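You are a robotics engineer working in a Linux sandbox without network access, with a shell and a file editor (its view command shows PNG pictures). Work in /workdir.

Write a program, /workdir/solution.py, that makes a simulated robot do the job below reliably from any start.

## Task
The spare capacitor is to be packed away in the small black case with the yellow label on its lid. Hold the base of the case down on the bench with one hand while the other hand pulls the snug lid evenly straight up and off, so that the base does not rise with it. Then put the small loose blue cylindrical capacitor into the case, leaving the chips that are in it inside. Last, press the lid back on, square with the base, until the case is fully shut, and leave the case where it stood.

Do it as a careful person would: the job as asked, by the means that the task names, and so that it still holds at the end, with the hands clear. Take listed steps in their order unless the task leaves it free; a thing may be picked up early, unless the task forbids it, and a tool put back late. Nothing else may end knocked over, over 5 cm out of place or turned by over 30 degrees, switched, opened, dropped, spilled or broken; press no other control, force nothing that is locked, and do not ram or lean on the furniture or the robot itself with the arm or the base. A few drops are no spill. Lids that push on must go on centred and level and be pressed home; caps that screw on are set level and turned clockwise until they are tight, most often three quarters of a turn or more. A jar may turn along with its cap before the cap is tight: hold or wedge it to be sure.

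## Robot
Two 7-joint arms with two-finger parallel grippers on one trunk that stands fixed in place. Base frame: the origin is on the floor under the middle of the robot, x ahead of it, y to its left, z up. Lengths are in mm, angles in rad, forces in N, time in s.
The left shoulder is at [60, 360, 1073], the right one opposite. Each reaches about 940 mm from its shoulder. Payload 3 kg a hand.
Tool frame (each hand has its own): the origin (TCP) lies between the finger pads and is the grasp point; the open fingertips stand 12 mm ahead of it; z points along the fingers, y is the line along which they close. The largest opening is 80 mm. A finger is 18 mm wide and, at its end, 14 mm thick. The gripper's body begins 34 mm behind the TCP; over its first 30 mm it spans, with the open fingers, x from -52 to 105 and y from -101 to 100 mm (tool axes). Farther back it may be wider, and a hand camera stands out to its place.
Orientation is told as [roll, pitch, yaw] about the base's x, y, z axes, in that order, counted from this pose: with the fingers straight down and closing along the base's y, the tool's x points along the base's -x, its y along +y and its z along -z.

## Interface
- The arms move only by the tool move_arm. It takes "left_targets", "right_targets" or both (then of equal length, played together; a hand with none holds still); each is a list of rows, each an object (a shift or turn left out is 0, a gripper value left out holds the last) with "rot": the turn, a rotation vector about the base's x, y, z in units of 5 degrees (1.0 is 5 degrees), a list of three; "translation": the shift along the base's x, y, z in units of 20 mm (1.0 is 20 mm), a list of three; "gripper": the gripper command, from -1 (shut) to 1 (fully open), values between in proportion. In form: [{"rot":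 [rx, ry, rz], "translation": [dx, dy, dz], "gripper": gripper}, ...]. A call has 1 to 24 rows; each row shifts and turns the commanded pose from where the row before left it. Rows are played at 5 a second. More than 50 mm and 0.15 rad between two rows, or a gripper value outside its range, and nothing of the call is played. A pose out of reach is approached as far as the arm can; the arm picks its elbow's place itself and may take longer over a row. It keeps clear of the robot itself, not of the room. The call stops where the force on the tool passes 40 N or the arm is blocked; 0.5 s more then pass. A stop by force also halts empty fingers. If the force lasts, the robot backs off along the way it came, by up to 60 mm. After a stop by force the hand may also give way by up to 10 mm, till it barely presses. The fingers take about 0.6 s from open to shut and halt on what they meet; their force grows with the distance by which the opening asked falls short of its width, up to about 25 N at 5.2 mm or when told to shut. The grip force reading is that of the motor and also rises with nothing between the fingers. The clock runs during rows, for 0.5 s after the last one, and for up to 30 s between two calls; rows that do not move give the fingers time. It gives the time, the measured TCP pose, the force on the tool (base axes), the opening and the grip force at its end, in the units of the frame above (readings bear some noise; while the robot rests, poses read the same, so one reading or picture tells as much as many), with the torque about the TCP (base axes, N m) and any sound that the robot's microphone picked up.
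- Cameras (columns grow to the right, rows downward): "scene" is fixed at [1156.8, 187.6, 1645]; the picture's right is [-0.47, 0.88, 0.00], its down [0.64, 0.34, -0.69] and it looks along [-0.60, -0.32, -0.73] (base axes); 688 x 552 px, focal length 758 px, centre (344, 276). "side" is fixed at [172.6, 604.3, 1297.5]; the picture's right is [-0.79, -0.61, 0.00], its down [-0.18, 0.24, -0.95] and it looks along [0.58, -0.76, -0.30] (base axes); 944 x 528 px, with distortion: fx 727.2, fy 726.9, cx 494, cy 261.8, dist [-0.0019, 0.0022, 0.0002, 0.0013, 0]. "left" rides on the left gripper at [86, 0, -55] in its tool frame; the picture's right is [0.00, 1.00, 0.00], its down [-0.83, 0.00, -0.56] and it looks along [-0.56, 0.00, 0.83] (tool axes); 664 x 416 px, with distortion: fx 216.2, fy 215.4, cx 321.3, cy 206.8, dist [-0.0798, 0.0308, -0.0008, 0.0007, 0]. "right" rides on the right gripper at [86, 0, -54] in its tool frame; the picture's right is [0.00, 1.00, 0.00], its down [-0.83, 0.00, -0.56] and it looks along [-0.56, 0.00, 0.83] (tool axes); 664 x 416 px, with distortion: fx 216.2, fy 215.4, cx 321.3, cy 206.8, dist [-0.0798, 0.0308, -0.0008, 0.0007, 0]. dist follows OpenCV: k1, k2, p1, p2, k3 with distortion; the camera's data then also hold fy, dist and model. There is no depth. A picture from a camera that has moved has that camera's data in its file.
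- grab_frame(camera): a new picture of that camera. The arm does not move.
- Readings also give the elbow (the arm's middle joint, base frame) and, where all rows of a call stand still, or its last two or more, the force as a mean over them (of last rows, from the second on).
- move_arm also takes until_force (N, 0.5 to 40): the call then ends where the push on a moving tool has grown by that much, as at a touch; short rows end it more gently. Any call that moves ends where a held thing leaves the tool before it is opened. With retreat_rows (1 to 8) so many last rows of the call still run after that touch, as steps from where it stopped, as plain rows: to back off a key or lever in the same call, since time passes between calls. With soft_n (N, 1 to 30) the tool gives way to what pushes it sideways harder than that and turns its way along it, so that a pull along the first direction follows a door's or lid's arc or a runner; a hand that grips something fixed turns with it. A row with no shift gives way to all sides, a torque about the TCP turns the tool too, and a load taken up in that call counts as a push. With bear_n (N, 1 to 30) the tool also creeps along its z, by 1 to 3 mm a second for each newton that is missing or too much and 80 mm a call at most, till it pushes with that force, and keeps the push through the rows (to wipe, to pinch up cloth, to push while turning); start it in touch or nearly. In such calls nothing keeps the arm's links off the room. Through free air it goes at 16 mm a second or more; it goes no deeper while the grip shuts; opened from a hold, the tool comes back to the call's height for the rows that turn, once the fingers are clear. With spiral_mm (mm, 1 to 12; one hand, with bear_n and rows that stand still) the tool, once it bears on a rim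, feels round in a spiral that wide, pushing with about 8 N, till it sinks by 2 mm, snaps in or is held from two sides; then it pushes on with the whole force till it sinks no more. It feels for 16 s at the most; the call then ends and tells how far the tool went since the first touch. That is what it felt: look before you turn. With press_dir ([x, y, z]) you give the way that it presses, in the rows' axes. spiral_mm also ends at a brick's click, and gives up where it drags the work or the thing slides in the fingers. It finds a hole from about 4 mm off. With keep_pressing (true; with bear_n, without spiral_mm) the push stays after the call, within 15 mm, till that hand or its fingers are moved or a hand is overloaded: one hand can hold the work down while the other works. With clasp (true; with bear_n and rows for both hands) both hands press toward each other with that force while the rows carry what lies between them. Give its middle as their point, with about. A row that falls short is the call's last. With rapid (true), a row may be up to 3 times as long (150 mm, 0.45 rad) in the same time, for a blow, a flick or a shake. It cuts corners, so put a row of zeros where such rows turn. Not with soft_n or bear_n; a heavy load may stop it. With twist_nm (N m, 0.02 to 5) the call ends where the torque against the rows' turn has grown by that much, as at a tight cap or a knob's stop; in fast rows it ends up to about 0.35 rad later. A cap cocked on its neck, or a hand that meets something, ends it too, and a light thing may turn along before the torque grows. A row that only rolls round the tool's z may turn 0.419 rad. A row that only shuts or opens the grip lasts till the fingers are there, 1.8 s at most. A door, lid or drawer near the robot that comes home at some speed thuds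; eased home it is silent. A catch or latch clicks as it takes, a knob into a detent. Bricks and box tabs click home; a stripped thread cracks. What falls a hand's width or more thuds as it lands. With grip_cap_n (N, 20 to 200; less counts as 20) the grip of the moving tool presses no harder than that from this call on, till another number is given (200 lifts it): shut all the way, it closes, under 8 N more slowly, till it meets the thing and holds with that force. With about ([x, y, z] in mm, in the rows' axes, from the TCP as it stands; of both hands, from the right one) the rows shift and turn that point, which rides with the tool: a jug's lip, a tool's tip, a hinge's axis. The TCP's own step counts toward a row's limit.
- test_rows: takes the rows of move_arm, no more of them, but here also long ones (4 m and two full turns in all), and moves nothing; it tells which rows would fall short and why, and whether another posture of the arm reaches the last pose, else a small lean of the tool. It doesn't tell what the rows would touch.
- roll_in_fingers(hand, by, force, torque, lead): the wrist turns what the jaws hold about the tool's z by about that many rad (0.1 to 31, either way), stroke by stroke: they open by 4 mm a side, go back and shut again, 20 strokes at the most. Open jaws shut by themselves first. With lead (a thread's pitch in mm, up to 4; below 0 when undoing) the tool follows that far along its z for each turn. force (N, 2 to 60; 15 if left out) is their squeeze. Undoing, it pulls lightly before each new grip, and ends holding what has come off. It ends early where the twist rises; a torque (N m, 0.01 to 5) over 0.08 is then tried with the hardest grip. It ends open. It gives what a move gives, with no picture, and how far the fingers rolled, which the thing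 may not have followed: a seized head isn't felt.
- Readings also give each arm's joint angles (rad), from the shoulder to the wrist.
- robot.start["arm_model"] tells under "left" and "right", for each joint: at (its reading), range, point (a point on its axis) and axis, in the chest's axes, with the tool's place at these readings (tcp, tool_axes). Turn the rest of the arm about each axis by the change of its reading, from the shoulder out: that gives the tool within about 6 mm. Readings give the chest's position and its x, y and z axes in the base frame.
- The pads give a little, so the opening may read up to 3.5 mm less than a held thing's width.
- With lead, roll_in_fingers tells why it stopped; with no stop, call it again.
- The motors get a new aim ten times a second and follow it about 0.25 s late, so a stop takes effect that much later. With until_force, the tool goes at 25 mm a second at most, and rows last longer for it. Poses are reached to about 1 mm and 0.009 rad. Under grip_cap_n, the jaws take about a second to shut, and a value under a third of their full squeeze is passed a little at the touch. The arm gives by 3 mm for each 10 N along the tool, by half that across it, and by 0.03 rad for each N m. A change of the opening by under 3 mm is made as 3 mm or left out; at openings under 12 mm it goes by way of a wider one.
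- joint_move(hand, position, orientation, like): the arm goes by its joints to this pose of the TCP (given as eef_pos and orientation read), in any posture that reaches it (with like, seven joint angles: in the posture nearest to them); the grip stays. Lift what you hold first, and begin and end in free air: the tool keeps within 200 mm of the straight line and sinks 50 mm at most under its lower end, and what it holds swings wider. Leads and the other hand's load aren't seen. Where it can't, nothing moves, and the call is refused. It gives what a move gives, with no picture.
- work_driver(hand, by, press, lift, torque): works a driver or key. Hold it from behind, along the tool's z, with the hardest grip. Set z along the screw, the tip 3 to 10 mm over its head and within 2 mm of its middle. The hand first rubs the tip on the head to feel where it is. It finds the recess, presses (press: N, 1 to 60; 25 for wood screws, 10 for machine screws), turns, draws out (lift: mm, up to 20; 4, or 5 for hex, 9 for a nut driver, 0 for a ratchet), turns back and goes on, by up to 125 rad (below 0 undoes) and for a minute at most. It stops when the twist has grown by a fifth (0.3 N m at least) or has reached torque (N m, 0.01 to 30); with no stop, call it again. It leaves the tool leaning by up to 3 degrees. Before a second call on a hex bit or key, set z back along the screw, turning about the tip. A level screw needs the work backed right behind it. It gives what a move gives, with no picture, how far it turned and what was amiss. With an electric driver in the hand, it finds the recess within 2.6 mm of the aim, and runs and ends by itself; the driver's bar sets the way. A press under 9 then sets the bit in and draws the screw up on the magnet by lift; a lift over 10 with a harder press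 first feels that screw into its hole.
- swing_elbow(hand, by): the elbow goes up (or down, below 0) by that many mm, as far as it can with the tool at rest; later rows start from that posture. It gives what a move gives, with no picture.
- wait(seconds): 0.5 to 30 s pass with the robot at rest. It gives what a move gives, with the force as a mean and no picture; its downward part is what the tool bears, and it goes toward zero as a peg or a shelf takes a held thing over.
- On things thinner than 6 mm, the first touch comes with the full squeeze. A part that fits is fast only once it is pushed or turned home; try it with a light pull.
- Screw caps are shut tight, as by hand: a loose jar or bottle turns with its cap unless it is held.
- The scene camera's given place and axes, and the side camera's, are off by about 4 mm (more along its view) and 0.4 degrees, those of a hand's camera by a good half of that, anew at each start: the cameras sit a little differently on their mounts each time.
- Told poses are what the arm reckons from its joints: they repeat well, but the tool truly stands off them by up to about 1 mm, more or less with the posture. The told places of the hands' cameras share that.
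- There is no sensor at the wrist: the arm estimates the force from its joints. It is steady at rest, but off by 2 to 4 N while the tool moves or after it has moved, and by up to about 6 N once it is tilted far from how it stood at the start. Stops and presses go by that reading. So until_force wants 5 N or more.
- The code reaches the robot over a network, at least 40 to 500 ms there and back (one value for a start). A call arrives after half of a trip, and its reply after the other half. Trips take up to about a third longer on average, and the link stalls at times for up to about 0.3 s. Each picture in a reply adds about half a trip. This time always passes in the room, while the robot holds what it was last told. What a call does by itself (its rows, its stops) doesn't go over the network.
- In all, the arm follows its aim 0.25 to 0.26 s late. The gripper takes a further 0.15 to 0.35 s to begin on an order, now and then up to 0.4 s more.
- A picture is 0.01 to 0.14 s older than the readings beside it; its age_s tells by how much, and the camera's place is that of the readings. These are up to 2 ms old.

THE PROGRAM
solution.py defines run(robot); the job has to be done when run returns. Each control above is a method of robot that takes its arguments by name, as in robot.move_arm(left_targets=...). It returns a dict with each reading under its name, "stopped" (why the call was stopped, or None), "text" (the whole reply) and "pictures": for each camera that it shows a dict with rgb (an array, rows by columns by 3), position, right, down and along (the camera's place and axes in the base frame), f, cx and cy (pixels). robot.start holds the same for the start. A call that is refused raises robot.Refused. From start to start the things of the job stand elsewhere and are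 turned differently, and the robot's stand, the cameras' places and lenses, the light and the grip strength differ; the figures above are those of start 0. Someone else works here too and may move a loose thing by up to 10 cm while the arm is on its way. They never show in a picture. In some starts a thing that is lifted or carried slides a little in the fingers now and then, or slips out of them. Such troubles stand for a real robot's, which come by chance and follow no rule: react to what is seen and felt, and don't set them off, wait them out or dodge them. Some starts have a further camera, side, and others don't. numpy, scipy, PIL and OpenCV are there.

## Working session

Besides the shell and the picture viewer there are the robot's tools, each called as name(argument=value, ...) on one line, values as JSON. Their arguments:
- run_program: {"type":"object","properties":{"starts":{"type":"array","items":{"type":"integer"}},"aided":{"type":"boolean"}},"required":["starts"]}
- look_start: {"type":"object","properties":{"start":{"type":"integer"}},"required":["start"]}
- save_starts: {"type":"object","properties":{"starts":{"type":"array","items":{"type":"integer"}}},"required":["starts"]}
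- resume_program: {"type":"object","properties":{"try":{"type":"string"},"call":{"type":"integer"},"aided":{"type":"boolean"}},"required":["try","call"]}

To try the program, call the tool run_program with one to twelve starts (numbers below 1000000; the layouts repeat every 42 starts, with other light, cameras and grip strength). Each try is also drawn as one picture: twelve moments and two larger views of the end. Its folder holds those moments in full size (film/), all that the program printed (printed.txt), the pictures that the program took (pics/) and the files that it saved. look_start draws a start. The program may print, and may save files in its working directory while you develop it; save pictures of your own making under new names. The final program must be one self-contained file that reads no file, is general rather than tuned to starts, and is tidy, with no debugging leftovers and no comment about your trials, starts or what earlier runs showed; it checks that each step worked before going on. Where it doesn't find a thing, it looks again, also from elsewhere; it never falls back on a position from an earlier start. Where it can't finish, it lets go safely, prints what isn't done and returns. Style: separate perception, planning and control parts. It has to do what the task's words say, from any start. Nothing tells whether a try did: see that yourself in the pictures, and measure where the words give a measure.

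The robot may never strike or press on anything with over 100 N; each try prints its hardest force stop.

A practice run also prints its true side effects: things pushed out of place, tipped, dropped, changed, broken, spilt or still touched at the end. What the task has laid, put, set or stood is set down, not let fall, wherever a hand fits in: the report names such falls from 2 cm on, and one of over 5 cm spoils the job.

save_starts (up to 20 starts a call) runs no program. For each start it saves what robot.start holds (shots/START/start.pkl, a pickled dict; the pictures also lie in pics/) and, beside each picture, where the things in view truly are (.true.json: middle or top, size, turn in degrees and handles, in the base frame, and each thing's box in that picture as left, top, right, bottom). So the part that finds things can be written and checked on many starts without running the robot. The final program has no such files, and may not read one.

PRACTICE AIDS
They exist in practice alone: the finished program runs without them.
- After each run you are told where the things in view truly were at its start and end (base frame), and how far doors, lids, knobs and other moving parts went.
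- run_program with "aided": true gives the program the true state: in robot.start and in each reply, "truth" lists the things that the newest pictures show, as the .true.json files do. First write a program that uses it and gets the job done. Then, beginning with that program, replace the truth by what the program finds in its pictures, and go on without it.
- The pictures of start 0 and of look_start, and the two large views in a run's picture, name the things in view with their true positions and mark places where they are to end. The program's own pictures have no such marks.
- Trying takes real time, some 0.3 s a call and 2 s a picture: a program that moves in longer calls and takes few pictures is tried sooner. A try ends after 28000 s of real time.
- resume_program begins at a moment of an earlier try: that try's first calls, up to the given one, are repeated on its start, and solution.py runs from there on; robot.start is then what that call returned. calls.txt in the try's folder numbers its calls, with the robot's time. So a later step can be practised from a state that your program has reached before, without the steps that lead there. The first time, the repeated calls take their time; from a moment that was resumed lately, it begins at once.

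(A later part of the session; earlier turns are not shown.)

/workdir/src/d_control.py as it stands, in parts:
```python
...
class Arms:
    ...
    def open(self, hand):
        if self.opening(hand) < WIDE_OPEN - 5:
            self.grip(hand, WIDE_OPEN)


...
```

```bash
cd /workdir; sed -n 1,420p src/d_control.py
```

```text
# =============================================================================
# Control
# =============================================================================

LIGHT_TOUCH, TOUCH = 5.0, 8.0
HOLD_DOWN = 14.0
FIRM_GRIP = 14.0
HARDEST_PRESS = 28.0
LID_CLEAR = 14.0
FIRM_DEPTH = 8.0
SEATED = 7.0
MOST_REGRIPS = 3
PARKING_GAP = 166.0
CROSSING_HEIGHT = 115.0
PRESS_OFFSETS = ([0, 0, 0], [0, 2.5, 0], [0, -2.5, 0], [2, 0, 0], [-2, 0, 0])


class Arms:
    """The robot's moves, readings and pictures."""

    def __init__(self, robot):
        self.robot = robot
        self.reading = robot.start
        self.cameras = list(robot.start["pictures"])
        self.mounts = {}
        self.sounds = ""
        self.sunk = dict.fromkeys(HANDS, 0.0)

    def pose(self, hand):
        axes = Rotation.from_euler("xyz", self.reading[hand + "_orientation"]).as_matrix() @ FINGERS_DOWN
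        return Pose(self.reading[hand + "_eef_pos"], axes)

    def force(self, hand):
        return np.array(self.reading[hand + "_contact_force"])

    def support(self, hand):
        return self.force(hand) @ UP

    def squeeze(self, hand):
        return self.reading[hand + "_grasp_force"]

    def opening(self, hand):
        return self.reading[hand + "_opening"]

    def loaded(self, hand):
        return self.opening(hand) > 2 and self.squeeze(hand) > 8

    def holds(self, hand, width):
        return self.loaded(hand) and -4.5 < self.opening(hand) - width < 2.5

    def look(self, *cameras):
        """New views from the given cameras, or from all."""
        return [View(camera, self.robot.grab_frame(camera=camera)["pictures"][camera], self.mounts)
                for camera in cameras or self.cameras]

    def waypoints(self, hand, path, step):
        poses = [self.pose(hand)]
        for goal in path:
            poses += blend(hand, poses[-1], goal, step)
        return poses

    @staticmethod
    def rows(poses):
        return [{"translation": ((end.p - start.p) / 20).tolist(),
                 "rot": (np.degrees(turn_between(start.R, end.R)) / 5).tolist()}
                for start, end in zip(poses, poses[1:])]

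    def reaches(self, hand, path):
        poses = self.waypoints(hand, path, 45.0)
        some = [poses[i] for i in np.linspace(0, len(poses) - 1, min(len(poses), 25)).round().astype(int)]
        return "fall short" not in self.robot.test_rows(**{hand + "_targets": self.rows(some)})["text"]

    def play(self, rows, touch=None):
        """Play rows for one hand or both; False if they were stopped."""
        count = max(map(len, rows.values()))
        options = {"until_force": touch} if touch else {}
        for first in range(0, count, 24):
            targets = {hand + "_targets": (some + [{}] * (count - len(some)))[first:first + 24]
                       for hand, some in rows.items()}
            self.reading = self.robot.move_arm(**targets, **options)
            self.sounds += " ".join(line for line in self.reading["text"].splitlines() if line.startswith("heard"))
            if self.reading["stopped"]:
                self.sunk = dict.fromkeys(HANDS, 0.0)
                return False
            if "out of reach" in self.reading["text"]:
                break
        return True

    def move(self, step, touch=None, **paths):
        """Lead hands through lists of poses, step mm a row; False if they were stopped."""
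        return self.play({hand: self.rows(self.waypoints(hand, path, step)) + [{}]
                          for hand, path in paths.items()}, touch)

    def travel(self, step=40.0, touch=None, **paths):
        """A move through free air."""
        if not self.move(step, touch, **paths):
            raise Failure("a move was cut short: %s" % self.reading["stopped"])

    def settle(self, hand, goal, touch=TOUCH):
        """Ease a hand to a pose near by, till it is there or meets something; returns the distance left."""
        here, idle = self.pose(hand), self.force(hand)
        for _ in range(4):
            free = self.move(10.0, touch, **{hand: blend(hand, here, goal, 1.5)[-5:]})
            before, here = here, self.pose(hand)
            left = norm(here.p - goal.p)
            there = left < 0.9 and norm(turn_between(here.R, goal.R)) < 0.008
            pushed = not free or norm(self.force(hand) - idle) > touch
            if there or (pushed and (left < 2.5 or norm(here.p - before.p) < 2)):
                break
        return left

    def lift(self, hand, height, step=10.0, touch=None):
        """Raise a hand's aim, or lower it, whatever the hand bears on."""
        return self.move(step, touch, **{hand: [self.pose(hand).raised(height)]})

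    def press(self, hand, depth):
        """Lower the aim of a hand that bears on something; a stop puts the aim back to the hand."""
        self.sunk[hand] += depth
        return self.lift(hand, -depth, 1.5)

    def relieve(self, hand, keep=0.0):
        """Raise the aim of a pressing hand again, but for the depth to keep."""
        depth, self.sunk[hand] = excess(self.sunk[hand], keep), 0.0
        self.lift(hand, depth)

    def grip(self, hand, opening):
        self.play({hand: [{"gripper": opening / 40 - 1}]})

    def pinch(self, hand):
        """Close the fingers on the can, no further than it takes for a firm grip."""
        for opening in PINCH_OPENINGS:
            self.grip(hand, opening)
            if self.squeeze(hand) > FIRM_GRIP or self.opening(hand) < 2 * CAN_RADIUS - 2:
                break

    def open(self, hand):
        if self.opening(hand) < WIDE_OPEN - 5:
            self.grip(hand, WIDE_OPEN)


def persist(step, tries):
    """Do a step, beginning it anew whenever one of its checks fails."""
    for _ in range(tries - 1):
        try:
            return step()
        except Failure as failure:
            print("Trying again: %s." % failure)
    return step()


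class Job:
    """The steps of the job. Each checks its result and can be begun anew."""

    def __init__(self, robot):
        self.arms = Arms(robot)
        self.home = None
        self.base = None
        self.bed = 0.0
        self.loose_lid = None
        self.lid_in_hand = None
        self.capacitor = None
        self.mistaken = None
        self.ground = None
        self.blocked = []
        self.regrips = 0
        self.presses = 0

    @property
    def bench(self):
        return self.base.p[2]

    @property
    def lid_held(self):
        return self.arms.holds("left", LID_SIZE[0])

    @property
    def lid(self):
        """The lid's pose, in the fingers or where it lies; None if that is not known."""
        return self.arms.pose("left") @ self.lid_in_hand if self.lid_held else self.loose_lid

    # ---- Getting about and looking ----

    def hop(self, **goals):
        """Take hands to these poses over the things on the bench; a little lower if the arms ask for it."""
        arms = self.arms
        for height in (CROSSING_HEIGHT, CROSSING_HEIGHT - 25):
            level = self.bench + height if self.base else 0.0
            arms.travel(**{hand: arch(arms.pose(hand), goal, level) for hand, goal in goals.items()})
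            if all(apart(arms.pose(hand), goal) < 15 for hand, goal in goals.items()):
                break

    def search(self, name, find, stands):
        """What find sees in new pictures, taken with the hands at each of the stands if need be."""
        for stand in [None] + stands:
            if stand:
                self.hop(**stand)
            views = self.arms.look()
            found = find(views)
            if found:
                return found, views
        raise Failure("the %s is not to be seen" % name)

    def withdraw(self, hand):
        """Open a hand that may be round the case, and take it up and away."""
        arms = self.arms
        arms.open(hand)
        if self.base and arms.pose(hand).p[2] < self.bench + CROSSING_HEIGHT - 10:
            outward = self.base.R[:, 1] * (1 if hand == "left" else -1)
            near = arms.pose(hand).shifted(15 * outward).raised(20)
            arms.travel(20.0, **{hand: [near, near.shifted(45 * outward).raised(80)]})

    def watch_base(self):
        """Bring the right hand's camera over the open base, and find the base in its picture."""
        arms = self.arms
        if apart(arms.pose("right"), self.base @ RIGHT_WATCHING) > 12:
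            self.hop(right=self.base @ RIGHT_ABOVE)
            arms.travel(25.0, right=[self.base @ RIGHT_WATCHING])
        stands = [{"right": self.base @ pose} for pose in (RIGHT_ABOVE, RIGHT_ASIDE)]
        base, views = self.search("base", lambda views: find_base(views, self.base, self.lid), stands)
        moved, self.base = apart(base, self.base), base
        if moved > 20:
            raise Failure("the base has been moved")
        return next(view for view in views if view.camera == "right")

    # ---- Opening the case ----

    def grip_case(self):
        """Find the shut case and close the left hand on its lid."""
        arms = self.arms
        for hand in HANDS:
            self.withdraw(hand)
        high = max(arms.pose(hand).p[2] for hand in HANDS) + 20
        stands = [{"left": Pose([x, y + 220, high], FINGERS_DOWN), "right": Pose([x, y - 220, high], FINGERS_DOWN)}
                  for x, y in ((620, 60), (620, -120), (560, 240))]
        self.base, views = self.search("case", find_case, stands)

        self.hop(left=self.base @ LEFT_ABOVE, right=self.base @ RIGHT_ABOVE.shifted([-30, -20, 0]))
        near = arms.look()
        views = self.confirm_case(views, near, CASE_SPREAD)
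        self.ground = Ground(views, self.bench)
        self.capacitor = next(iter(find_capacitors(near, self.bench)), None)

        arms.grip("left", PICK_OPENING)
        arms.travel(left=[self.base @ LID_GRIP.raised(28)], right=[self.base @ RIGHT_WATCHING.shifted([-15, -25, 15])])
        arms.settle("left", self.base @ LID_GRIP.raised(19))
        untouched = arms.lift("left", -16, 1.5, LIGHT_TOUCH)
        higher = lowest(arms.pose("left"), finger_points(PICK_OPENING)) - CASE_HEIGHT - self.bench
        if untouched or higher > 6:
            raise Failure("the lid was not felt where it was seen")
        self.base = self.base.raised(higher)
        arms.lift("left", 8)
        arms.open("left")
        self.confirm_case(views, arms.look(*HANDS), CASE_SPREAD * [1, 1, 0.02, 1, 1, 1])

        if arms.settle("left", self.base @ LID_GRIP) > 2.5:
            raise Failure("the left hand did not get round the lid")
        self.grip_lid(self.base)

    def grip_lid(self, lid):
        """Close the left hand on the lid, which has this pose."""
        self.arms.grip("left", 0)
        if not self.lid_held:
            raise Failure("the left hand did not get hold of the lid")
        self.lid_in_hand = self.arms.pose("left").inverse() @ lid
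        self.loose_lid = None

    def confirm_case(self, views, fresh, spread):
        """Refine the case's pose with fresh views, which must show it where the earlier ones did."""
        seen = fit_outline(fresh, CASE_SHAPE, self.base, CASE_SPREAD)
        if apart(seen, self.base) < 12 and agreement(fresh, CASE_SHAPE, seen, within=5)[0] > 0.5:
            self.base = fit_outline(views + fresh, CASE_SHAPE, self.base, spread, calibrate=True)
            if agreement(fresh, CASE_SHAPE, self.base)[0] > 0.6:
                return views + fresh
        raise Failure("the case is no longer where it was")

    def slide_case(self, hand, spot):
        """Slide the case along the bench with a hand that holds it."""
        spot = spot.raised(self.bench - spot.p[2])
        if apart(spot, self.base) > 1.5:
            start = self.arms.pose(hand)
            self.arms.settle(hand, spot @ self.base.inverse() @ start, touch=2 * TOUCH)
            moved = self.arms.pose(hand) @ start.inverse() @ self.base
            self.base = flat_pose([*moved.p[:2], self.bench], moved.yaw)

    def hold_base(self):
        arms = self.arms
        arms.open("right")
        arms.travel(25.0, right=[self.base @ BASE_GRIP.shifted([0, -35, 10])])
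        if arms.settle("right", self.base @ BASE_GRIP) > 2.5:
            raise Failure("the right hand did not get round the base")
        arms.grip("right", 0)
        if not arms.holds("right", BASE_SIZE[0]):
            raise Failure("the right hand did not get hold of the base")

    def release_base(self):
        self.arms.relieve("right")
        self.arms.open("right")
        self.arms.travel(20.0, right=[self.base @ RIGHT_WATCHING])

    def pull_lid(self):
        """Pull the lid straight up, always pressing the base down harder than the lid pulls."""
        arms = self.arms
        idle = {hand: arms.support(hand) for hand in HANDS}
        start = arms.pose("left")
        arms.sounds = ""
        for _ in range(8):
            pull = idle["left"] - arms.support("left")
            for _ in range(6):
                if arms.support("right") - idle["right"] < max(HOLD_DOWN, pull + 8) and arms.sunk["right"] < 15:
                    arms.press("right", 2.5)
            arms.lift("left", 2.0, step=1.0)
            if "pop" in arms.sounds or (self.lid_held and arms.pose("left").p[2] > start.p[2] + 5):
                arms.move(5.0, left=[start.raised(LID_CLEAR)])
                return
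            if not self.lid_held:
                break
        raise Failure("the lid did not come off")

    def take_lid_off(self):
        """With the left hand on the lid, hold the base down and pull; let go of both if that fails."""
        try:
            self.slide_case("left", plan_work_spot(self.base, self.capacitor, self.ground))
            self.hold_base()
            self.pull_lid()
        except Failure:
            self.arms.open("left")
            raise
        finally:
            self.release_base()

    def open_case(self):
        self.grip_case()
        self.home = self.home or self.base
        self.take_lid_off()

    # ---- The lid off the case ----

    def carry_lid(self, *places):
        """Carry the lid through these poses of its own."""
        self.arms.travel(20.0, left=[place @ self.lid_in_hand.inverse() for place in places])
        if not self.lid_held:
            raise Failure("the lid has slipped out of the fingers")

    def check_lid(self):
        """See how the lid sits in the fingers now; True if they have it firmly."""
        lid = find_held_lid(self.arms.look(), self.lid, self.base)
        if lid is None:
            self.set_lid_down()
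            raise Failure("the lid is not seen in the fingers")
        self.lid_in_hand = self.arms.pose("left").inverse() @ lid
        return grip_depth(self.lid_in_hand) > FIRM_DEPTH

    def set_lid_down(self):
        """Lower the lid onto what is under it and let go."""
        arms = self.arms
        over_base = norm(self.base.local(self.lid.p)[:2]) < LID_SIZE[1]
        rest = plan_lid_rest(self.lid, self.lid_in_hand, self.bench + BASE_SIZE[2] * over_base)
        arms.settle("left", rest, LIGHT_TOUCH)
        self.loose_lid = rest @ self.lid_in_hand
        self.withdraw("left")

    def find_lid(self):
        """Find the lid where it was set down or has fallen, and the base, which it may have shifted."""
        self.withdraw("left")
        stands = [{"left": self.base @ LEFT_ABOVE.shifted([x, y, 0]), "right": self.base @ RIGHT_ASIDE}
                  for x, y in ((0, 120), (-60, 20), (-30, 240))]
        self.loose_lid, views = self.search("lid", lambda views: find_loose_lid(views, self.base), stands)
        self.base = find_base(views, self.base, self.lid) or self.base

    def take_lid(self):
        """Pick up the loose lid, or pull it off if it fell back into place, and raise it clear of the base."""
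        arms = self.arms
        self.find_lid()
        seated = apart(self.lid, self.base) < SEATED
        grip = LID_GRIP if seated else plan_lid_pick(self.lid, self.base, self.home)
        if grip is None:
            raise Failure("the left hand cannot get at the lid")
        self.hop(right=self.base @ (RIGHT_ABOVE if seated else RIGHT_ASIDE))
        self.hop(left=(self.lid @ grip).raised(60))
        for height in (24, 0):
            lid, shares = fit_loose_lid(arms.look(), self.lid, self.base)
            if apart(lid, self.lid) > 15 or shares[0] < 0.5:
                raise Failure("the lid is no longer where it was")
            self.loose_lid = lid
            if arms.settle("left", (lid @ grip).raised(height), TOUCH if height else LIGHT_TOUCH) > 3:
                raise Failure("the left hand did not get round the lid")
        self.grip_lid(lid)
        if seated:
            self.take_lid_off()
            self.carry_lid(self.base.raised(LID_CLEAR))
        else:
            lifted = lid.raised(self.bench + BASE_SIZE[2] + LID_CLEAR - lowest(lid, LID.corners))
            self.carry_lid(lifted, flat_pose([*lifted.p[:2], self.bench + LID_CLEAR], self.base.yaw))

    def clear_lid(self, *places):
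        """Get the lid, and the left hand with it, clear of the base and of these places."""
        beyond = PARKING_GAP + self.base.local([self.base.p, *places])[:, 1].max()
        if self.lid is None:
            self.find_lid()
        if not self.lid_held and BASE.distance(self.base, self.lid.apply(LID.corners)).min() < 50:
            self.take_lid()
        if self.lid_held:
            _, along, height = self.base.local(self.lid.p)
            parking = beyond - self.lid_in_hand.local(PALM)[:, 1].min()
            if along < parking - 15:
                past = Pose([0, max(along, LID_SIZE[1] + 15), height])
                self.carry_lid(self.base @ past, self.base @ Pose([0, parking, -20]))
                if not self.check_lid():
                    self.set_lid_down()
        aside = self.base @ LEFT_ABOVE.shifted([0, beyond, 0])
        if not self.lid_held and apart(self.arms.pose("left"), aside) > 15:
            self.hop(left=aside)

    # ---- The capacitor ----

    def locate_capacitor(self):
        """Find the capacitor on the bench, passing over the place where it last turned out not to be."""
        def find(views):
            return [can for can in find_capacitors(views, self.bench)
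                    if mistaken is None or norm(can.centre - mistaken) > 15]
```

```bash
cd /workdir; sed -n 420,640p src/d_control.py; cat src/z_dev.py; cat lg.sh; cat pinch.py
```

```text
                    if mistaken is None or norm(can.centre - mistaken) > 15]

        mistaken, self.mistaken = self.mistaken, None
        stands = [{"right": Pose(self.base.p + [x, y, 150], hand_axes(heading, 0.0))}
                  for x, y, heading in ((-90, -150, np.pi), (-90, -380, np.pi), (-110, -20, np.pi), (-60, -200, 0))]
        self.capacitor = self.search("capacitor", find, stands)[0][0]

    def sight_capacitor(self, hand, within):
        """Look at the capacitor from the hand that is to take it."""
        expected, (view,) = self.capacitor, self.arms.look(hand)
        self.capacitor = find_again(view, expected)
        if self.capacitor is None:
            self.mistaken = expected.centre
        if self.capacitor is None or norm(self.capacitor.centre - expected.centre) > within:
            raise Failure("the capacitor is no longer where it was")

    def picks(self, hand):
        """The ways to take the capacitor, without those like one that ran into something."""
        return [pick for pick in plan_picks(hand, self.capacitor, self.base, self.bed, self.loose_lid)
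                if all(apart(pick.pose, pose) > 12 for pose in self.blocked)]

    def make_room(self):
        """Slide the base to where it lets the right hand get at the capacitor, if there is such a spot."""
        spot = plan_work_spot(self.base, self.capacitor, self.ground)
        free = self.loose_lid is None or BASE.distance(spot, self.loose_lid.apply(LID.corners)).min() > 30
        if free and plan_picks("right", self.capacitor, spot):
            capacitor, self.capacitor = self.capacitor, None
            self.clear_lid(spot.p)
            self.watch_base()
            self.hold_base()
            self.slide_case("right", spot)
            self.release_base()
            self.watch_base()
            self.capacitor = capacitor

    def choose_pick(self):
        """A way to take the capacitor. If the right hand has none, slide the base, or use the left."""
        if not self.picks("right"):
            self.make_room()
        picks = self.picks("right")
        if picks:
            self.clear_lid(self.capacitor.centre)
        elif self.picks("left"):
            if self.lid_held:
                self.set_lid_down()
            self.hop(right=self.base @ RIGHT_ASIDE)
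            picks = self.picks("left")
        for pick in picks[:40:4]:
            if self.arms.reaches(pick.hand, [pick.pose.raised(40), pick.pose]):
                return pick
        self.mistaken, self.capacitor = self.capacitor.centre, None
        raise Failure("no hand can get at the capacitor")

    def tip_capacitor(self, pick):
        """Tip the capacitor from its end onto its side with the inside of a finger."""
        arms, hand = self.arms, pick.hand
        around = pick.pose.raised(0.75 * CAN_LENGTH)
        push = min((side * around.R[:, 1] * [1, 1, 0] for side in (-1, 1)),
                   key=lambda way: excess(60, BASE.distance(self.base, around.p + 30 * way)) + way[1])
        self.capacitor = None
        arms.settle(hand, around, LIGHT_TOUCH)
        arms.move(1.5, LIGHT_TOUCH, **{hand: [around.shifted(19 * push)]})
        arms.lift(hand, 40)

    def take_capacitor(self):
        arms = self.arms
        pick = self.choose_pick()
        hand = pick.hand
        self.hop(**{hand: pick.pose.raised(90)})
        arms.grip(hand, PICK_OPENING)
        for within, height in ((15, 42), (8, 14), (7, 0)):
            self.sight_capacitor(hand, within)
            pick = min(self.picks(hand), default=None,
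                       key=lambda other: other.cost + 20 * norm(turn_between(other.pose.R, pick.pose.R)))
            if pick is None or (height < 40 and norm(turn_between(arms.pose(hand).R, pick.pose.R)) > 0.4):
                raise Failure("the capacitor has to be taken another way")
            if self.capacitor.upright and height < 40:
                self.tip_capacitor(pick)
                raise Failure("the capacitor stood on end")
            idle = arms.support(hand)
            if arms.settle(hand, pick.pose.raised(height), TOUCH if height else LIGHT_TOUCH) > 4:
                self.blocked.append(pick.pose)
                raise Failure("the hand met something above the capacitor")
        if arms.reading["stopped"] or arms.support(hand) > idle + 3:
            arms.lift(hand, 1.0)
        arms.pinch(hand)
        if not arms.holds(hand, 2 * CAN_RADIUS):
            arms.grip(hand, PICK_OPENING)
            raise Failure("the hand did not get hold of the capacitor")
        return pick

    def lay_capacitor(self, pick):
        """Carry the capacitor low to the base, and lay it there with room for its leads."""
        arms, hand, can = self.arms, pick.hand, self.capacitor
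        self.capacitor = None
        _, release = plan_release(hand, self.base, self.bed, pick.pitch)
        leads = np.clip(can.leads, -1, 1) * np.sign(flat_pose(can.centre, can.yaw).R[:, 0] @ pick.pose.R[:, 0])
        across = self.base.R[:, 0]
        release = release.shifted(-4 * leads * np.sign(release.R[:, 0] @ across) * across)
        arms.travel(20.0, **{hand: plan_carry(pick, release, self.base, self.loose_lid)})
        base = find_base(arms.look(), self.base, self.lid)
        if base and apart(base, self.base) > 3:
            shift, self.base = base @ self.base.inverse(), base
            release = shift @ release
            arms.travel(10.0, **{hand: [shift @ arms.pose(hand)]})
        if not arms.holds(hand, 2 * CAN_RADIUS):
            raise Failure("the capacitor has slipped out of the fingers")
        arms.settle(hand, release, LIGHT_TOUCH)
        arms.grip(hand, RELEASE_OPENING)
        arms.travel(10.0, **{hand: [release.raised(30)]})

    def capacitor_packed(self):
        """Look into the base: whether the capacitor is there, and where there is room for it."""
        persist(self.clear_lid, 4)
        view = self.watch_base()
        self.bed = find_bed(view, self.base)
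        return lies_in_case(view, self.base)

    def pack_capacitor(self):
        for hand in HANDS:
            if self.arms.holds(hand, 2 * CAN_RADIUS):
                self.let_go(hand)
        if self.capacitor is None:
            if self.capacitor_packed():
                return
            self.locate_capacitor()
        self.lay_capacitor(self.take_capacitor())
        if not self.capacitor_packed():
            raise Failure("the capacitor is not in the case")

    # ---- Shutting the case ----

    def bring_lid(self):
        """Bring the lid over the base; but set it down for a new grip if it has slid far in the fingers."""
        if not self.lid_held:
            self.take_lid()
        if self.base.local(self.lid.p)[1] > LID_SIZE[1] + 15:
            self.carry_lid(self.base @ Pose([0, LID_SIZE[1] + 15, LID_CLEAR]))
            if not self.check_lid() and self.regrips < MOST_REGRIPS:
                self.regrips += 1
                self.set_lid_down()
                raise Failure("the lid has slid in the fingers")
            self.carry_lid(self.base @ Pose([0, LID_SIZE[1] + 15, LID_CLEAR]))
        room = self.lid_in_hand.local(PALM)[:, 1].min() - RIGHT_WATCHING.apply(PALM)[:, 1].max()
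        if room > 15:
            self.watch_base()
        else:
            self.hop(right=self.base @ RIGHT_ASIDE)
        self.carry_lid(self.base.raised(LID_CLEAR))
        self.check_lid()

    def press_lid(self):
        """Set the lid square on the base and press till it snaps."""
        arms = self.arms
        offset = PRESS_OFFSETS[self.presses % len(PRESS_OFFSETS)]
        self.presses += 1
        shut = self.base @ Pose(offset) @ self.lid_in_hand.inverse()
        arms.sounds = ""
        arms.settle("left", shut.raised(4))
        idle = arms.support("left")
        for _ in range(9):
            if "snap" in arms.sounds or arms.support("left") - idle > HARDEST_PRESS or not arms.press("left", 3.0):
                break
        arms.relieve("left", keep=4.0)
        if "snap" not in arms.sounds:
            arms.open("left")
            raise Failure("the lid did not snap shut")

    def shut_case(self):
        self.bring_lid()
        self.press_lid()

    def leave_case(self):
        """Slide the case back to where it stood, take the hands away and look it over."""
        if not self.lid_held:
            self.grip_case()
        self.arms.travel(right=[self.base @ RIGHT_ABOVE])
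        self.slide_case("left", self.home)
        self.withdraw("left")
        views = self.arms.look()
        case = fit_outline(views, CASE_SHAPE, self.base, BASE_SPREAD)
        if apart(case, self.home) > 8 or agreement(views, CASE_SHAPE, case)[0] < 0.6:
            raise Failure("the shut case is not seen where it stood")

    def let_go(self, hand):
        """Lower what a hand holds till it rests, open the hand and raise it."""
        arms = self.arms
        if arms.loaded(hand):
            arms.lift(hand, -70, 2.0, LIGHT_TOUCH)
            arms.grip(hand, min(arms.opening(hand) + 14, WIDE_OPEN))
        if self.base:
            arms.lift(hand, excess(self.bench + CROSSING_HEIGHT, arms.pose(hand).p[2]), 15.0)


def run(robot):
    job = Job(robot)
    steps = [("taking the lid off", job.open_case, 4),
             ("getting the lid out of the way", job.capacitor_packed, 3),
             ("putting the capacitor into the case", job.pack_capacitor, 12),
             ("pressing the lid back on", job.shut_case, 8),
             ("leaving the case where it stood", job.leave_case, 3)]
    for index, (_, step, tries) in enumerate(steps):
        try:
            persist(step, tries)
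        except (Failure, robot.Refused) as failure:
            for hand in HANDS:
                job.let_go(hand)
            print("Not done: %s (%s)." % ("; ".join(name for name, _, _ in steps[index:]), failure))
            return
    print("The capacitor is in the case, and the case is shut where it stood.")


# ---- development wrapper ----
import traceback as _tb, builtins as _bi
np.set_printoptions(precision=2, suppress=True, linewidth=220)
_run = run
_log = open('log.txt', 'w', buffering=1)
def log(*a): _bi.print(*a, file=_log)
def print(*a):
    log('##', *a)
    _bi.print(*a)
def _watch(name, show):
    f = globals()[name]
    def g(*a, **k):
        r = f(*a, **k)
        try: log('   ~', name, show(r, *a, **k))
        except Exception as e: name == 'fit_can' or log('   ~', name, r, e)
        return r
    globals()[name] = g
def _ps(p): return f"{p.p} rot {np.degrees(turn_between(np.eye(3), p.R))}"
def _ag(*a): return np.array(agreement(*a))
_watch('find_base', lambda r, v, e, l=None: f"{_ps(r)} {_ag(v, BASE_SHAPE, r, l and (LID, l))}")
_watch('find_case', lambda r, v: f"{_ps(r)} {_ag(v, CASE_SHAPE, r)}")
_watch('find_loose_lid', lambda r, v, b: f"{_ps(Pose(r.apply([0,0,46]), r.R))} {_ag(v, LID_SHAPE, r, (BASE, b))}")
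_watch('find_held_lid', lambda r, v, e, b: f"{_ps(Pose(r.apply([0,0,46]), r.R))} change {r.p - e.p} {_ag(v, LID_SHAPE, r, (BASE, b))}")
_watch('find_capacitors', lambda r, v, b: [(c.centre[:2], round(np.degrees(c.yaw)), 'UP' if c.upright else c.leads) for c in r])
_watch('find_again', lambda c, v, k: (c.centre[:2], round(np.degrees(c.yaw)), 'UP' * c.upright, round(c.leads, 1), 'KEPT' * (c is k)))
_watch('find_bed', lambda r, *a: r)
_watch('lies_in_case', lambda r, *a: r)
_watch('grip_depth', lambda r, *a: round(r, 1))
_confirm = Job.confirm_case
def confirm_case(s, views, fresh, spread):
    b = s.base; r = _confirm(s, views, fresh, spread); log('   ~ confirm', b.p, '->', _ps(s.base), _ag(fresh, CASE_SHAPE, s.base)); return r
Job.confirm_case = confirm_case
class _Logged:
    def __init__(s, robot):
        s._r = robot; s.start = robot.start; s.Refused = robot.Refused; s.n = 0; s.seen = {}
        s.truth(robot.start)
    def truth(s, r):
        k = 0
        for t in r.get('truth') or []:
            if any(w in t['name'] for w in ('case', 'capacitor', 'chip')):
                name = t['name']
                if name == 'spare chip': k += 1; name += str(k)
                v = np.array([*t['centre'], t.get('yaw') or 0, t.get('tilt') or 0], float)
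                if name not in s.seen or np.abs(s.seen[name] - v).max() > (2.5 if 'spare chip' in name else 1.5):
                    s.seen[name] = v; log('        T', name, v)
    def __getattr__(s, name):
        f = getattr(s._r, name)
        def call(**k):
            r = f(**k); s.n += 1
            who = '<'.join([x.name for x in _tb.extract_stack()[:-1][::-1] if x.name not in ('play', 'move', 'run') and x.name[0] not in '_<'][:2])
            if name == 'grab_frame':
                pass
            elif name == 'test_rows':
                log(f"  #{s.n} test {r['text'][:150]}")
            else:
                out = f"  #{s.n} t{r['clock']:.0f} {who}"
                for h in HANDS:
                    if h + '_targets' in k or k.get('hand') == h:
                        out += f" | {h[0].upper()} {r[h+'_eef_pos']} F{r[h+'_contact_force']} o{r[h+'_opening']} g{r[h+'_grasp_force']}"
                extra = [l for l in r['text'].split('\n') if l and l != r['stopped'] and not l.startswith(("left_", "right_", "chest", "clock", "left joints", "right joints", "stops so far"))]
                log(out, *(['STOP:', r['stopped']] if r['stopped'] else []), *(['TEXT:'] + extra if extra else []))
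            s.truth(r)
            return r
        return call
def run(robot):
    try:
        _run(_Logged(robot))
    except Exception:
        print('CRASH', _tb.format_exc())
#!/bin/bash
# lg.sh RUN FROM TO : compact log
grep -v "T spare chip\|find_bed\|grip_depth" /workdir/runs/$1/log.txt | sed -e 's/stopped in row/row/; s/; the commanded pose.*//; s/the force on the tool changed by as much as was asked/touch/; s/  */ /g; s/array//g; s/F\[[^]]*, \([^],]*\)\]/Fz\1/g' | cut -c1-${4:-150} | sed -n "$2,$3p"
import glob,re,sys
for f in sorted(glob.glob('runs/*/log.txt')):
    if f[5:8]<sys.argv[1]: continue
    L=[l for l in open(f) if l.startswith('  #') and '|' in l]
    full=None; out=[]; 
    for i,l in enumerate(L):
        m=re.search(r'\| ([LR]) \[(.*?)\] F\[(.*?)\] o([\d.]+) g([-\d.]+)',l)
        o,g=float(m[4]),float(m[5])
        if full is None and m[1]=='R' and 55<o<58: full=g
        if 'grip<take_capacitor' in l and o<13:
            p=re.search(r'\| ([LR]) \[(.*?)\] F\[(.*?)\] o([\d.]+) g([-\d.]+)',L[i-1])
            n=0
            while 'settle' in L[i-1-n] and abs(float(re.search(r'\[.*?, .*?, (.*?)\]',L[i-1-n])[1])-float(m[2].split(',')[2]))<4: n+=1
            out.append(f"z{m[2].split(',')[2].strip()} n{n}{'T' if 'STOP' in L[i-1] else ''} Fz{p[3].split(',')[2].strip()} o{o} g{g}{' STOP' if 'STOP' in l else ''}")
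    print(f[5:-8],'full',full,' | '.join(out[:4]))
```

```bash
cd /workdir; wc -l runs/023_start101/log.txt; tail -40 runs/023_start101/log.txt | cut -c1-260
```

```text
117 runs/023_start101/log.txt
        T spare chip2 [728. 119. 880.  -4.   0.]
  #67 t98 travel<hop | R [727.3, -26.4, 977.4] F[-1.0, 2.4, 4.5] o16.8 g0.0
  #68 t99 travel<watch_base | R [726.2, 11.3, 896.1] F[-1.2, 2.1, 5.0] o16.8 g0.0
   ~ find_base [726.27  97.58 849.66] rot [-0.   -0.    0.01] [1.   1.   0.82 0.56]
   ~ find_bed -3.0
   ~ lies_in_case True
  #73 t102 travel<carry_lid | L [727.7, 212.8, 919.1] F[-0.7, -0.1, 0.5] o57.2 g28.1
        T chip case lid [728. 212. 909.   0.   1.]
   ~ find_held_lid [726.69 211.82 909.32] rot [-0.6   0.22  0.03] change [-0.28  0.16 -0.34] [1.   0.85 0.47 0.07]
   ~ grip_depth 11.3
  #78 t104 travel<carry_lid | L [726.9, 212.3, 919.7] F[-0.2, 0.5, 1.0] o57.2 g27.6
   ~ find_base [726.26  97.73 849.71] rot [-0.   -0.    0.04] [1.   1.   0.82 0.56]
  #83 t107 travel<carry_lid | L [727.0, 99.2, 919.3] F[-1.4, -1.6, 1.3] o57.2 g27.9
        T chip case lid [727.  98. 909.   0.   0.]
        T spare chip1 [728. 119. 880.  -4.   0.]
        T spare chip2 [728.  77. 880.   5.   0.]
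   ~ find_held_lid [726.07  97.55 909.11] rot [-0.12 -0.17 -0.12] change [ 0.01 -0.62 -0.4 ] [0.83 0.59 0.21 0.17]
   ~ grip_depth 10.9
  #88 t109 settle<press_lid | L [727.2, 99.2, 910.3] F[-1.7, -1.6, 1.3] o57.2 g27.7
        T chip case lid [727.  98. 900.   0.   0.]
  #89 t111 lift<press | L [727.3, 99.3, 907.5] F[-0.9, -1.6, 1.8] o57.2 g27.1
        T chip case lid [727.  98. 898.   0.   0.]
  #90 t112 lift<press | L [727.8, 99.5, 906.8] F[-1.6, -1.6, 7.3] o57.2 g27.9
        T spare capacitor [741.  99. 888. 180.  12.]
  #91 t113 lift<press | L [728.1, 99.5, 906.7] F[-2.7, -1.3, 11.2] o57.2 g27.4
  #92 t114 lift<press | L [727.9, 99.2, 905.8] F[-4.7, -0.9, 16.9] o57.2 g27.2 TEXT: heard: snap
        T spare capacitor [741.  99. 890. 180.   0.]
        T chip case lid [728.  98. 896.   0.   0.]
  #93 t115 lift<relieve | L [727.5, 98.9, 906.0] F[-1.5, -1.5, 2.3] o57.2 g28.3
  #94 t117 travel<leave_case | R [726.1, -28.2, 976.2] F[-0.2, 1.0, 2.9] o16.8 g0.2
  #95 t120 settle<slide_case | L [778.9, 99.4, 906.0] F[-0.4, -2.0, 1.4] o57.2 g28.7
        T black chip case [779.  98. 870.   0.   0.]
        T spare capacitor [792.  99. 890. 180.   0.]
        T chip case lid [779.  98. 896.   0.   0.]
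        T spare chip1 [779. 119. 880.  -4.   0.]
        T spare chip2 [779.  77. 880.   5.   0.]
  #96 t121 grip<open | L [778.9, 99.4, 906.0] F[-0.3, -1.7, 1.2] o80.0 g0.1 TEXT: heard: pop
        T spare capacitor [794.  99. 887. 179.  17.]
  #97 t124 travel<withdraw | L [778.0, 159.5, 1006.3] F[0.5, -1.8, 0.6] o80.0 g0.0
## The capacitor is in the case, and the case is shut where it stood.
```

```bash
cd /workdir; sed -n 30,80p runs/023_start101/log.txt | cut -c1-220; ls runs/023_start101 runs/023_start101/pics | head -120 | tr '\n' ' '
```

```text
        T black chip case [728.  99. 870.   0.   0.]
        T chip case lid [725.  98. 900.   0.   0.]
  #31 t45 pull_lid<take_lid_off | L [727.0, 100.3, 920.3] F[0.0, -0.9, -0.9] o57.2 g27.7
        T chip case lid [727.  99. 910.   0.   0.]
  #32 t46 lift<relieve | R [726.7, 51.6, 875.3] F[-1.3, 1.9, 5.1] o56.6 g28.1
  #33 t47 grip<open | R [726.8, 51.6, 875.4] F[-1.3, 1.5, 5.1] o79.6 g0.1
  #34 t48 travel<release_base | R [726.0, 12.3, 895.6] F[-2.7, 0.0, 4.4] o79.6 g0.0
  #35 t51 travel<carry_lid | L [726.5, 274.7, 885.9] F[-0.9, -2.0, 0.1] o57.2 g28.1
        T chip case lid [726. 274. 876.   0.   0.]
        T spare chip1 [728.  77. 880.   5.   0.]
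        T spare chip2 [728. 119. 880.  -4.   0.]
   ~ find_held_lid [725.77 273.27 876.44] rot [ 0.53 -0.05 -0.08] change [-0.62  0.68  1.06] [0.83 0.79 0.31 0.  ]
   ~ grip_depth 11.6
   ~ find_base [726.5   97.57 849.63] rot [-0.   -0.   -0.02] [1.   1.   0.84 0.22]
   ~ find_bed 1.0
   ~ lies_in_case False
  #44 test every row is in reach
  #45 t58 travel<hop | R [787.3, 24.6, 964.0] F[0.4, 2.9, 3.7] o79.6 g0.1
  #46 t64 travel<hop | R [854.2, 39.3, 964.0] F[-0.2, 1.3, 3.1] o79.6 g0.1
        T spare chip1 [728. 119. 880.  -4.   0.]
        T spare chip2 [728.  77. 880.   5.   0.]
  #47 t65 travel<hop | R [854.5, 39.6, 956.6] F[0.6, 1.9, 3.1] o79.6 g0.1
        T spare chip1 [728.  77. 880.   5.   0.]
        T spare chip2 [728. 119. 880.  -4.   0.]
  #48 t66 grip<take_capacitor | R [854.5, 39.5, 956.6] F[0.6, 1.9, 3.0] o23.6 g0.1
   ~ find_again (array([854.78,  39.03]), 59, '', np.float64(0.0), '')
  #50 t70 settle<take_capacitor | R [854.4, 39.1, 906.3] F[1.3, 3.6, 2.5] o23.6 g0.0
   ~ find_again (array([854.72,  39.24]), 60, '', np.float64(1.0), '')
  #52 t73 settle<take_capacitor | R [854.2, 39.1, 879.4] F[2.2, 2.5, 2.1] o23.6 g0.1
   ~ find_again (array([854.26,  39.42]), 59, '', np.float64(2.0), '')
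  #54 t75 settle<take_capacitor | R [854.4, 38.2, 864.9] F[-0.2, 2.8, 2.5] o23.6 g0.0
  #55 t76 settle<take_capacitor | R [853.7, 39.2, 865.2] F[0.0, 3.0, 2.1] o23.6 g0.2
  #56 t78 grip<pinch | R [853.6, 39.2, 865.3] F[0.0, 3.3, 2.1] o8.8 g19.8
        T spare capacitor [ 867.   49.  857. -144.   16.]
  #57 t80 travel<lay_capacitor | R [722.1, 98.9, 912.9] F[-0.1, 1.9, 0.6] o8.8 g19.8
        T spare capacitor [739.  99. 903. 179.  14.]
        T spare chip1 [728. 119. 880.  -4.   0.]
        T spare chip2 [728.  77. 880.   5.   0.]
   ~ find_base [726.35  97.61 849.71] rot [-0.   -0.   -0.03] [1.   0.88 0.88 0.69]
  #62 t83 settle<lay_capacitor | R [723.9, 98.8, 898.3] F[1.6, 1.6, 2.6] o8.8 g19.3
        T spare capacitor [740.  99. 889. 180.  14.]
  #63 t84 settle<lay_capacitor | R [722.3, 99.0, 898.1] F[1.1, 1.4, 2.0] o8.8 g19.4
        T spare capacitor [738.  99. 889. 180.  14.]
  #64 t86 grip<lay_capacitor | R [722.3, 99.0, 898.1] F[1.4, 1.3, 1.6] o16.8 g0.1
        T spare capacitor [741.  99. 887. 180.  16.]
  #65 t87 travel<lay_capacitor | R [722.7, 98.1, 928.4] F[-0.2, 2.0, 2.5] o16.8 g0.1
  #66 t93 travel<hop | R [725.4, 31.3, 971.1] F[-0.3, 3.2, 4.0] o16.8 g0.1
        T spare chip1 [728.  77. 880.   5.   0.]
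        T spare chip2 [728. 119. 880.  -4.   0.]
  #67 t98 travel<hop | R [727.3, -26.4, 977.4] F[-1.0, 2.4, 4.5] o16.8 g0.0
  #68 t99 travel<watch_base | R [726.2, 11.3, 896.1] F[-1.2, 2.1, 5.0] o16.8 g0.0
runs/023_start101: calls.txt film film.png log.txt pics printed.txt solution.py  runs/023_start101/pics: 000_left.json 000_left.png 000_right.json 000_right.png 000_scene.json 000_scene.png 000_side.json 000_side.png 001_scene.json 001_scene.png 002_right.json 002_right.png 003_left.json 003_left.png 004_side.json 004_side.png 007_scene.json 007_scene.png 008_right.json 008_right.png 009_left.json 009_left.png 010_side.json 010_side.png 018_left.json 018_left.png 020_right.json 020_right.png 044_scene.json 044_scene.png 045_right.json 045_right.png 046_left.json 046_left.png 047_side.json 047_side.png 048_scene.json 048_scene.png 049_right.json 049_right.png 050_left.json 050_left.png 051_side.json 051_side.png 059_right.json 059_right.png 062_right.json 062_right.png 064_right.json 064_right.png 071_scene.json 071_scene.png 072_right.json 072_right.png 073_left.json 073_left.png 074_side.json 074_side.png 085_scene.json 085_scene.png 086_right.json 086_right.png 087_left.json 087_left.png 088_side.json 088_side.png 090_scene.json 090_scene.png 091_right.json 091_right.png 092_left.json 092_left.png 093_side.json 093_side.png 095_scene.json 095_scene.png 096_right.json 096_right.png 097_left.json 097_left.png 098_side.json 098_side.png 100_scene.json 100_scene.png 101_right.json 101_right.png 102_left.json 102_left.png 103_side.json 103_side.png 116_scene.json 116_scene.png 117_right.json 117_right.png 118_left.json 118_left.png 119_side.json 119_side.png 
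```

```bash
cd /workdir; for d in runs/02[0-3]_start*; do [ -f $d/log.txt ] || continue; echo -n "$d: "; grep "T spare capacitor" $d/log.txt | tail -1 | tr -s ' ' | tr '\n' ' '; grep "T black" $d/log.txt | tail -1 | tr -s ' '| tr '\n' ' '; echo -n " maxz "; grep "T black" $d/log.txt | sed 's/.*\[//' | awk '{print $3}' | sort | tail -1 | tr '\n' ' '; grep -o "heard: [a-z]*" $d/log.txt | cut -c8- | tr '\n' ' '; echo; done
```

```text
runs/020_start26:  T spare capacitor [818. 96. 883. -1. 169.]  T black chip case [828. 97. 870. 0. 0.]  maxz 870. pop snap pop snap 
runs/020_start27:  T spare capacitor [833. 57. 892. 127. 53.]  T black chip case [827. 99. 870. 0. 0.]  maxz 870. pop snap pop snap 
runs/020_start28:  T spare capacitor [784. 97. 884. 178. 123.]  T black chip case [779. 98. 871. 0. 0.]  maxz 871. pop snap pop snap pop snap 
runs/020_start29:  T spare capacitor [ 785. 99. 883. -172. 11.]  T black chip case [778. 100. 870. 0. 0.]  maxz 876. pop snap pop snap 
runs/020_start30:  T spare capacitor [770. 148. 884. 8. 11.]  T black chip case [778. 149. 871. 0. 0.]  maxz 871. pop snap 
runs/020_start31:  T spare capacitor [ 782. 99. 883. -175. 11.]  T black chip case [778. 98. 870. 0. 0.]  maxz 870. pop snap 
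runs/020_start32:  T spare capacitor [ 664. -154. 855. -120. 0.]  T black chip case [779. 99. 870. 0. 0.]  maxz 870. pop 
runs/020_start33:  T spare capacitor [720. 96. 883. 1. 124.]  T black chip case [727. 98. 870. 0. 0.]  maxz 870. pop snap 
runs/021_start34:  T spare capacitor [ 789. 150. 883. -177. 34.]  T black chip case [779. 149. 870. 0. 0.]  maxz 870. pop snap 
runs/021_start35:  T spare capacitor [ 835. 51. 883. -174. 11.]  T black chip case [829. 49. 870. 0. 0.]  maxz 870. pop snap 
runs/021_start36:  T spare capacitor [848. 89. 883. -98. 11.]  T black chip case [828. 99. 870. 0. 0.]  maxz 870. pop snap 
runs/021_start37:  T spare capacitor [790. 100. 883. 177. 11.]  T black chip case [783. 99. 870. 0. 0.]  maxz 870. pop snap 
runs/021_start38:  T spare capacitor [837. 98. 883. 172. 79.]  T black chip case [828. 99. 870. 0. 0.]  maxz 870. pop snap 
runs/021_start39:  T spare capacitor [ 838. 151. 883. -175. 11.]  T black chip case [829. 149. 870. 0. 0.]  maxz 870. pop snap 
runs/022_start44:  T spare capacitor [ 731. 100. 883. -179. 169.]  T black chip case [729. 99. 870. 0. 0.]  maxz 870. pop snap 
runs/022_start53:  T spare capacitor [689. -18. 855. 153. 11.]  T black chip case [728. 149. 870. 0. 0.]  maxz 870. pop 
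runs/022_start54:  T spare capacitor [769. 114. 887. 1. 124.]  T black chip case [779. 99. 870. 0. 0.]  maxz 870. pop snap 
runs/022_start56:  T spare capacitor [733. 97. 883. 162. 126.]  T black chip case [728. 97. 870. 0. 0.]  maxz 870. pop snap 
runs/022_start61:  T spare capacitor [720. 101. 883. 3. 11.]  T black chip case [727. 99. 870. 0. 0.]  maxz 870. pop snap 
runs/023_start100:  T spare capacitor [720. 148. 883. -1. 146.]  T black chip case [729. 149. 870. 0. 0.]  maxz 870. pop snap 
runs/023_start101:  T spare capacitor [794. 99. 887. 179. 17.]  T black chip case [779. 98. 870. 0. 0.]  maxz 870. pop snap pop 
runs/023_start102:  T spare capacitor [722. 50. 883. 1. 11.]  T black chip case [729. 49. 870. 0. 0.]  maxz 870. pop snap 
runs/023_start103:  T spare capacitor [723. 99. 883. 2. 11.]  T black chip case [727. 99. 870. 0. 0.]  maxz 870. pop snap 
runs/023_start104:  T spare capacitor [788. 151. 883. 179. 11.]  T black chip case [779. 149. 870. 0. 0.]  maxz 870. pop snap 
runs/023_start105:  T spare capacitor [ 731. 100. 883. -179. 11.]  T black chip case [727. 100. 870. 0. 0.]  maxz 870. pop snap 
runs/023_start106:  T spare capacitor [ 779. 102. 883. -172. 11.]  T black chip case [777. 100. 870. 0. 0.]  maxz 870. pop snap 
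runs/023_start107:  T spare capacitor [735. 97. 883. 177. 11.]  T black chip case [727. 99. 870. 0. 0.]  maxz 870. pop snap 
runs/023_start108:  T spare capacitor [822. 148. 883. 6. 11.]  T black chip case [828. 149. 870. 0. 0.]  maxz 870. pop snap 
runs/023_start109:  T spare capacitor [769. 98. 883. 4. 11.]  T black chip case [779. 100. 870. 0. 0.]  maxz 870. pop snap 
runs/023_start110:  T spare capacitor [838. 95. 883. 175. 17.]  T black chip case [828. 98. 870. 0. 0.]  maxz 870. pop snap 
runs/023_start53:  T spare capacitor [ 736. 149. 883. -178. 11.]  T black chip case [728. 148. 870. 0. 0.]  maxz 870. pop snap 
```

```bash
cd /workdir; grep -n "capacitor" runs/023_start101/log.txt | head -8 | cut -c1-200; python3 - <<'E'
from PIL import Image
d='runs/023_start101/pics/'
ims=[Image.open(d+n).convert('RGB') for n in ('064_right.png','072_right.png','086_right.png','096_right.png')]
W=Image.new('RGB',(1400,1000))
for i,im in enumerate(ims):
    c=im.crop((182,108,462,308)).resize((700,500),Image.LANCZOS)
    W.paste(c,((i%2)*700,(i//2)*500))
W.save('/tmp/v.png')
E
```

```text
2:        T spare capacitor [ 860.   46.  855. -119.    0.]
7:   ~ find_capacitors [(array([855.98,  39.29]), 61, 0)]
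54:  #48 t66 grip<take_capacitor | R [854.5, 39.5, 956.6] F[0.6, 1.9, 3.0] o23.6 g0.1
56:  #50 t70 settle<take_capacitor | R [854.4, 39.1, 906.3] F[1.3, 3.6, 2.5] o23.6 g0.0
58:  #52 t73 settle<take_capacitor | R [854.2, 39.1, 879.4] F[2.2, 2.5, 2.1] o23.6 g0.1
60:  #54 t75 settle<take_capacitor | R [854.4, 38.2, 864.9] F[-0.2, 2.8, 2.5] o23.6 g0.0
61:  #55 t76 settle<take_capacitor | R [853.7, 39.2, 865.2] F[0.0, 3.0, 2.1] o23.6 g0.2
63:        T spare capacitor [ 867.   49.  857. -144.   16.]
```

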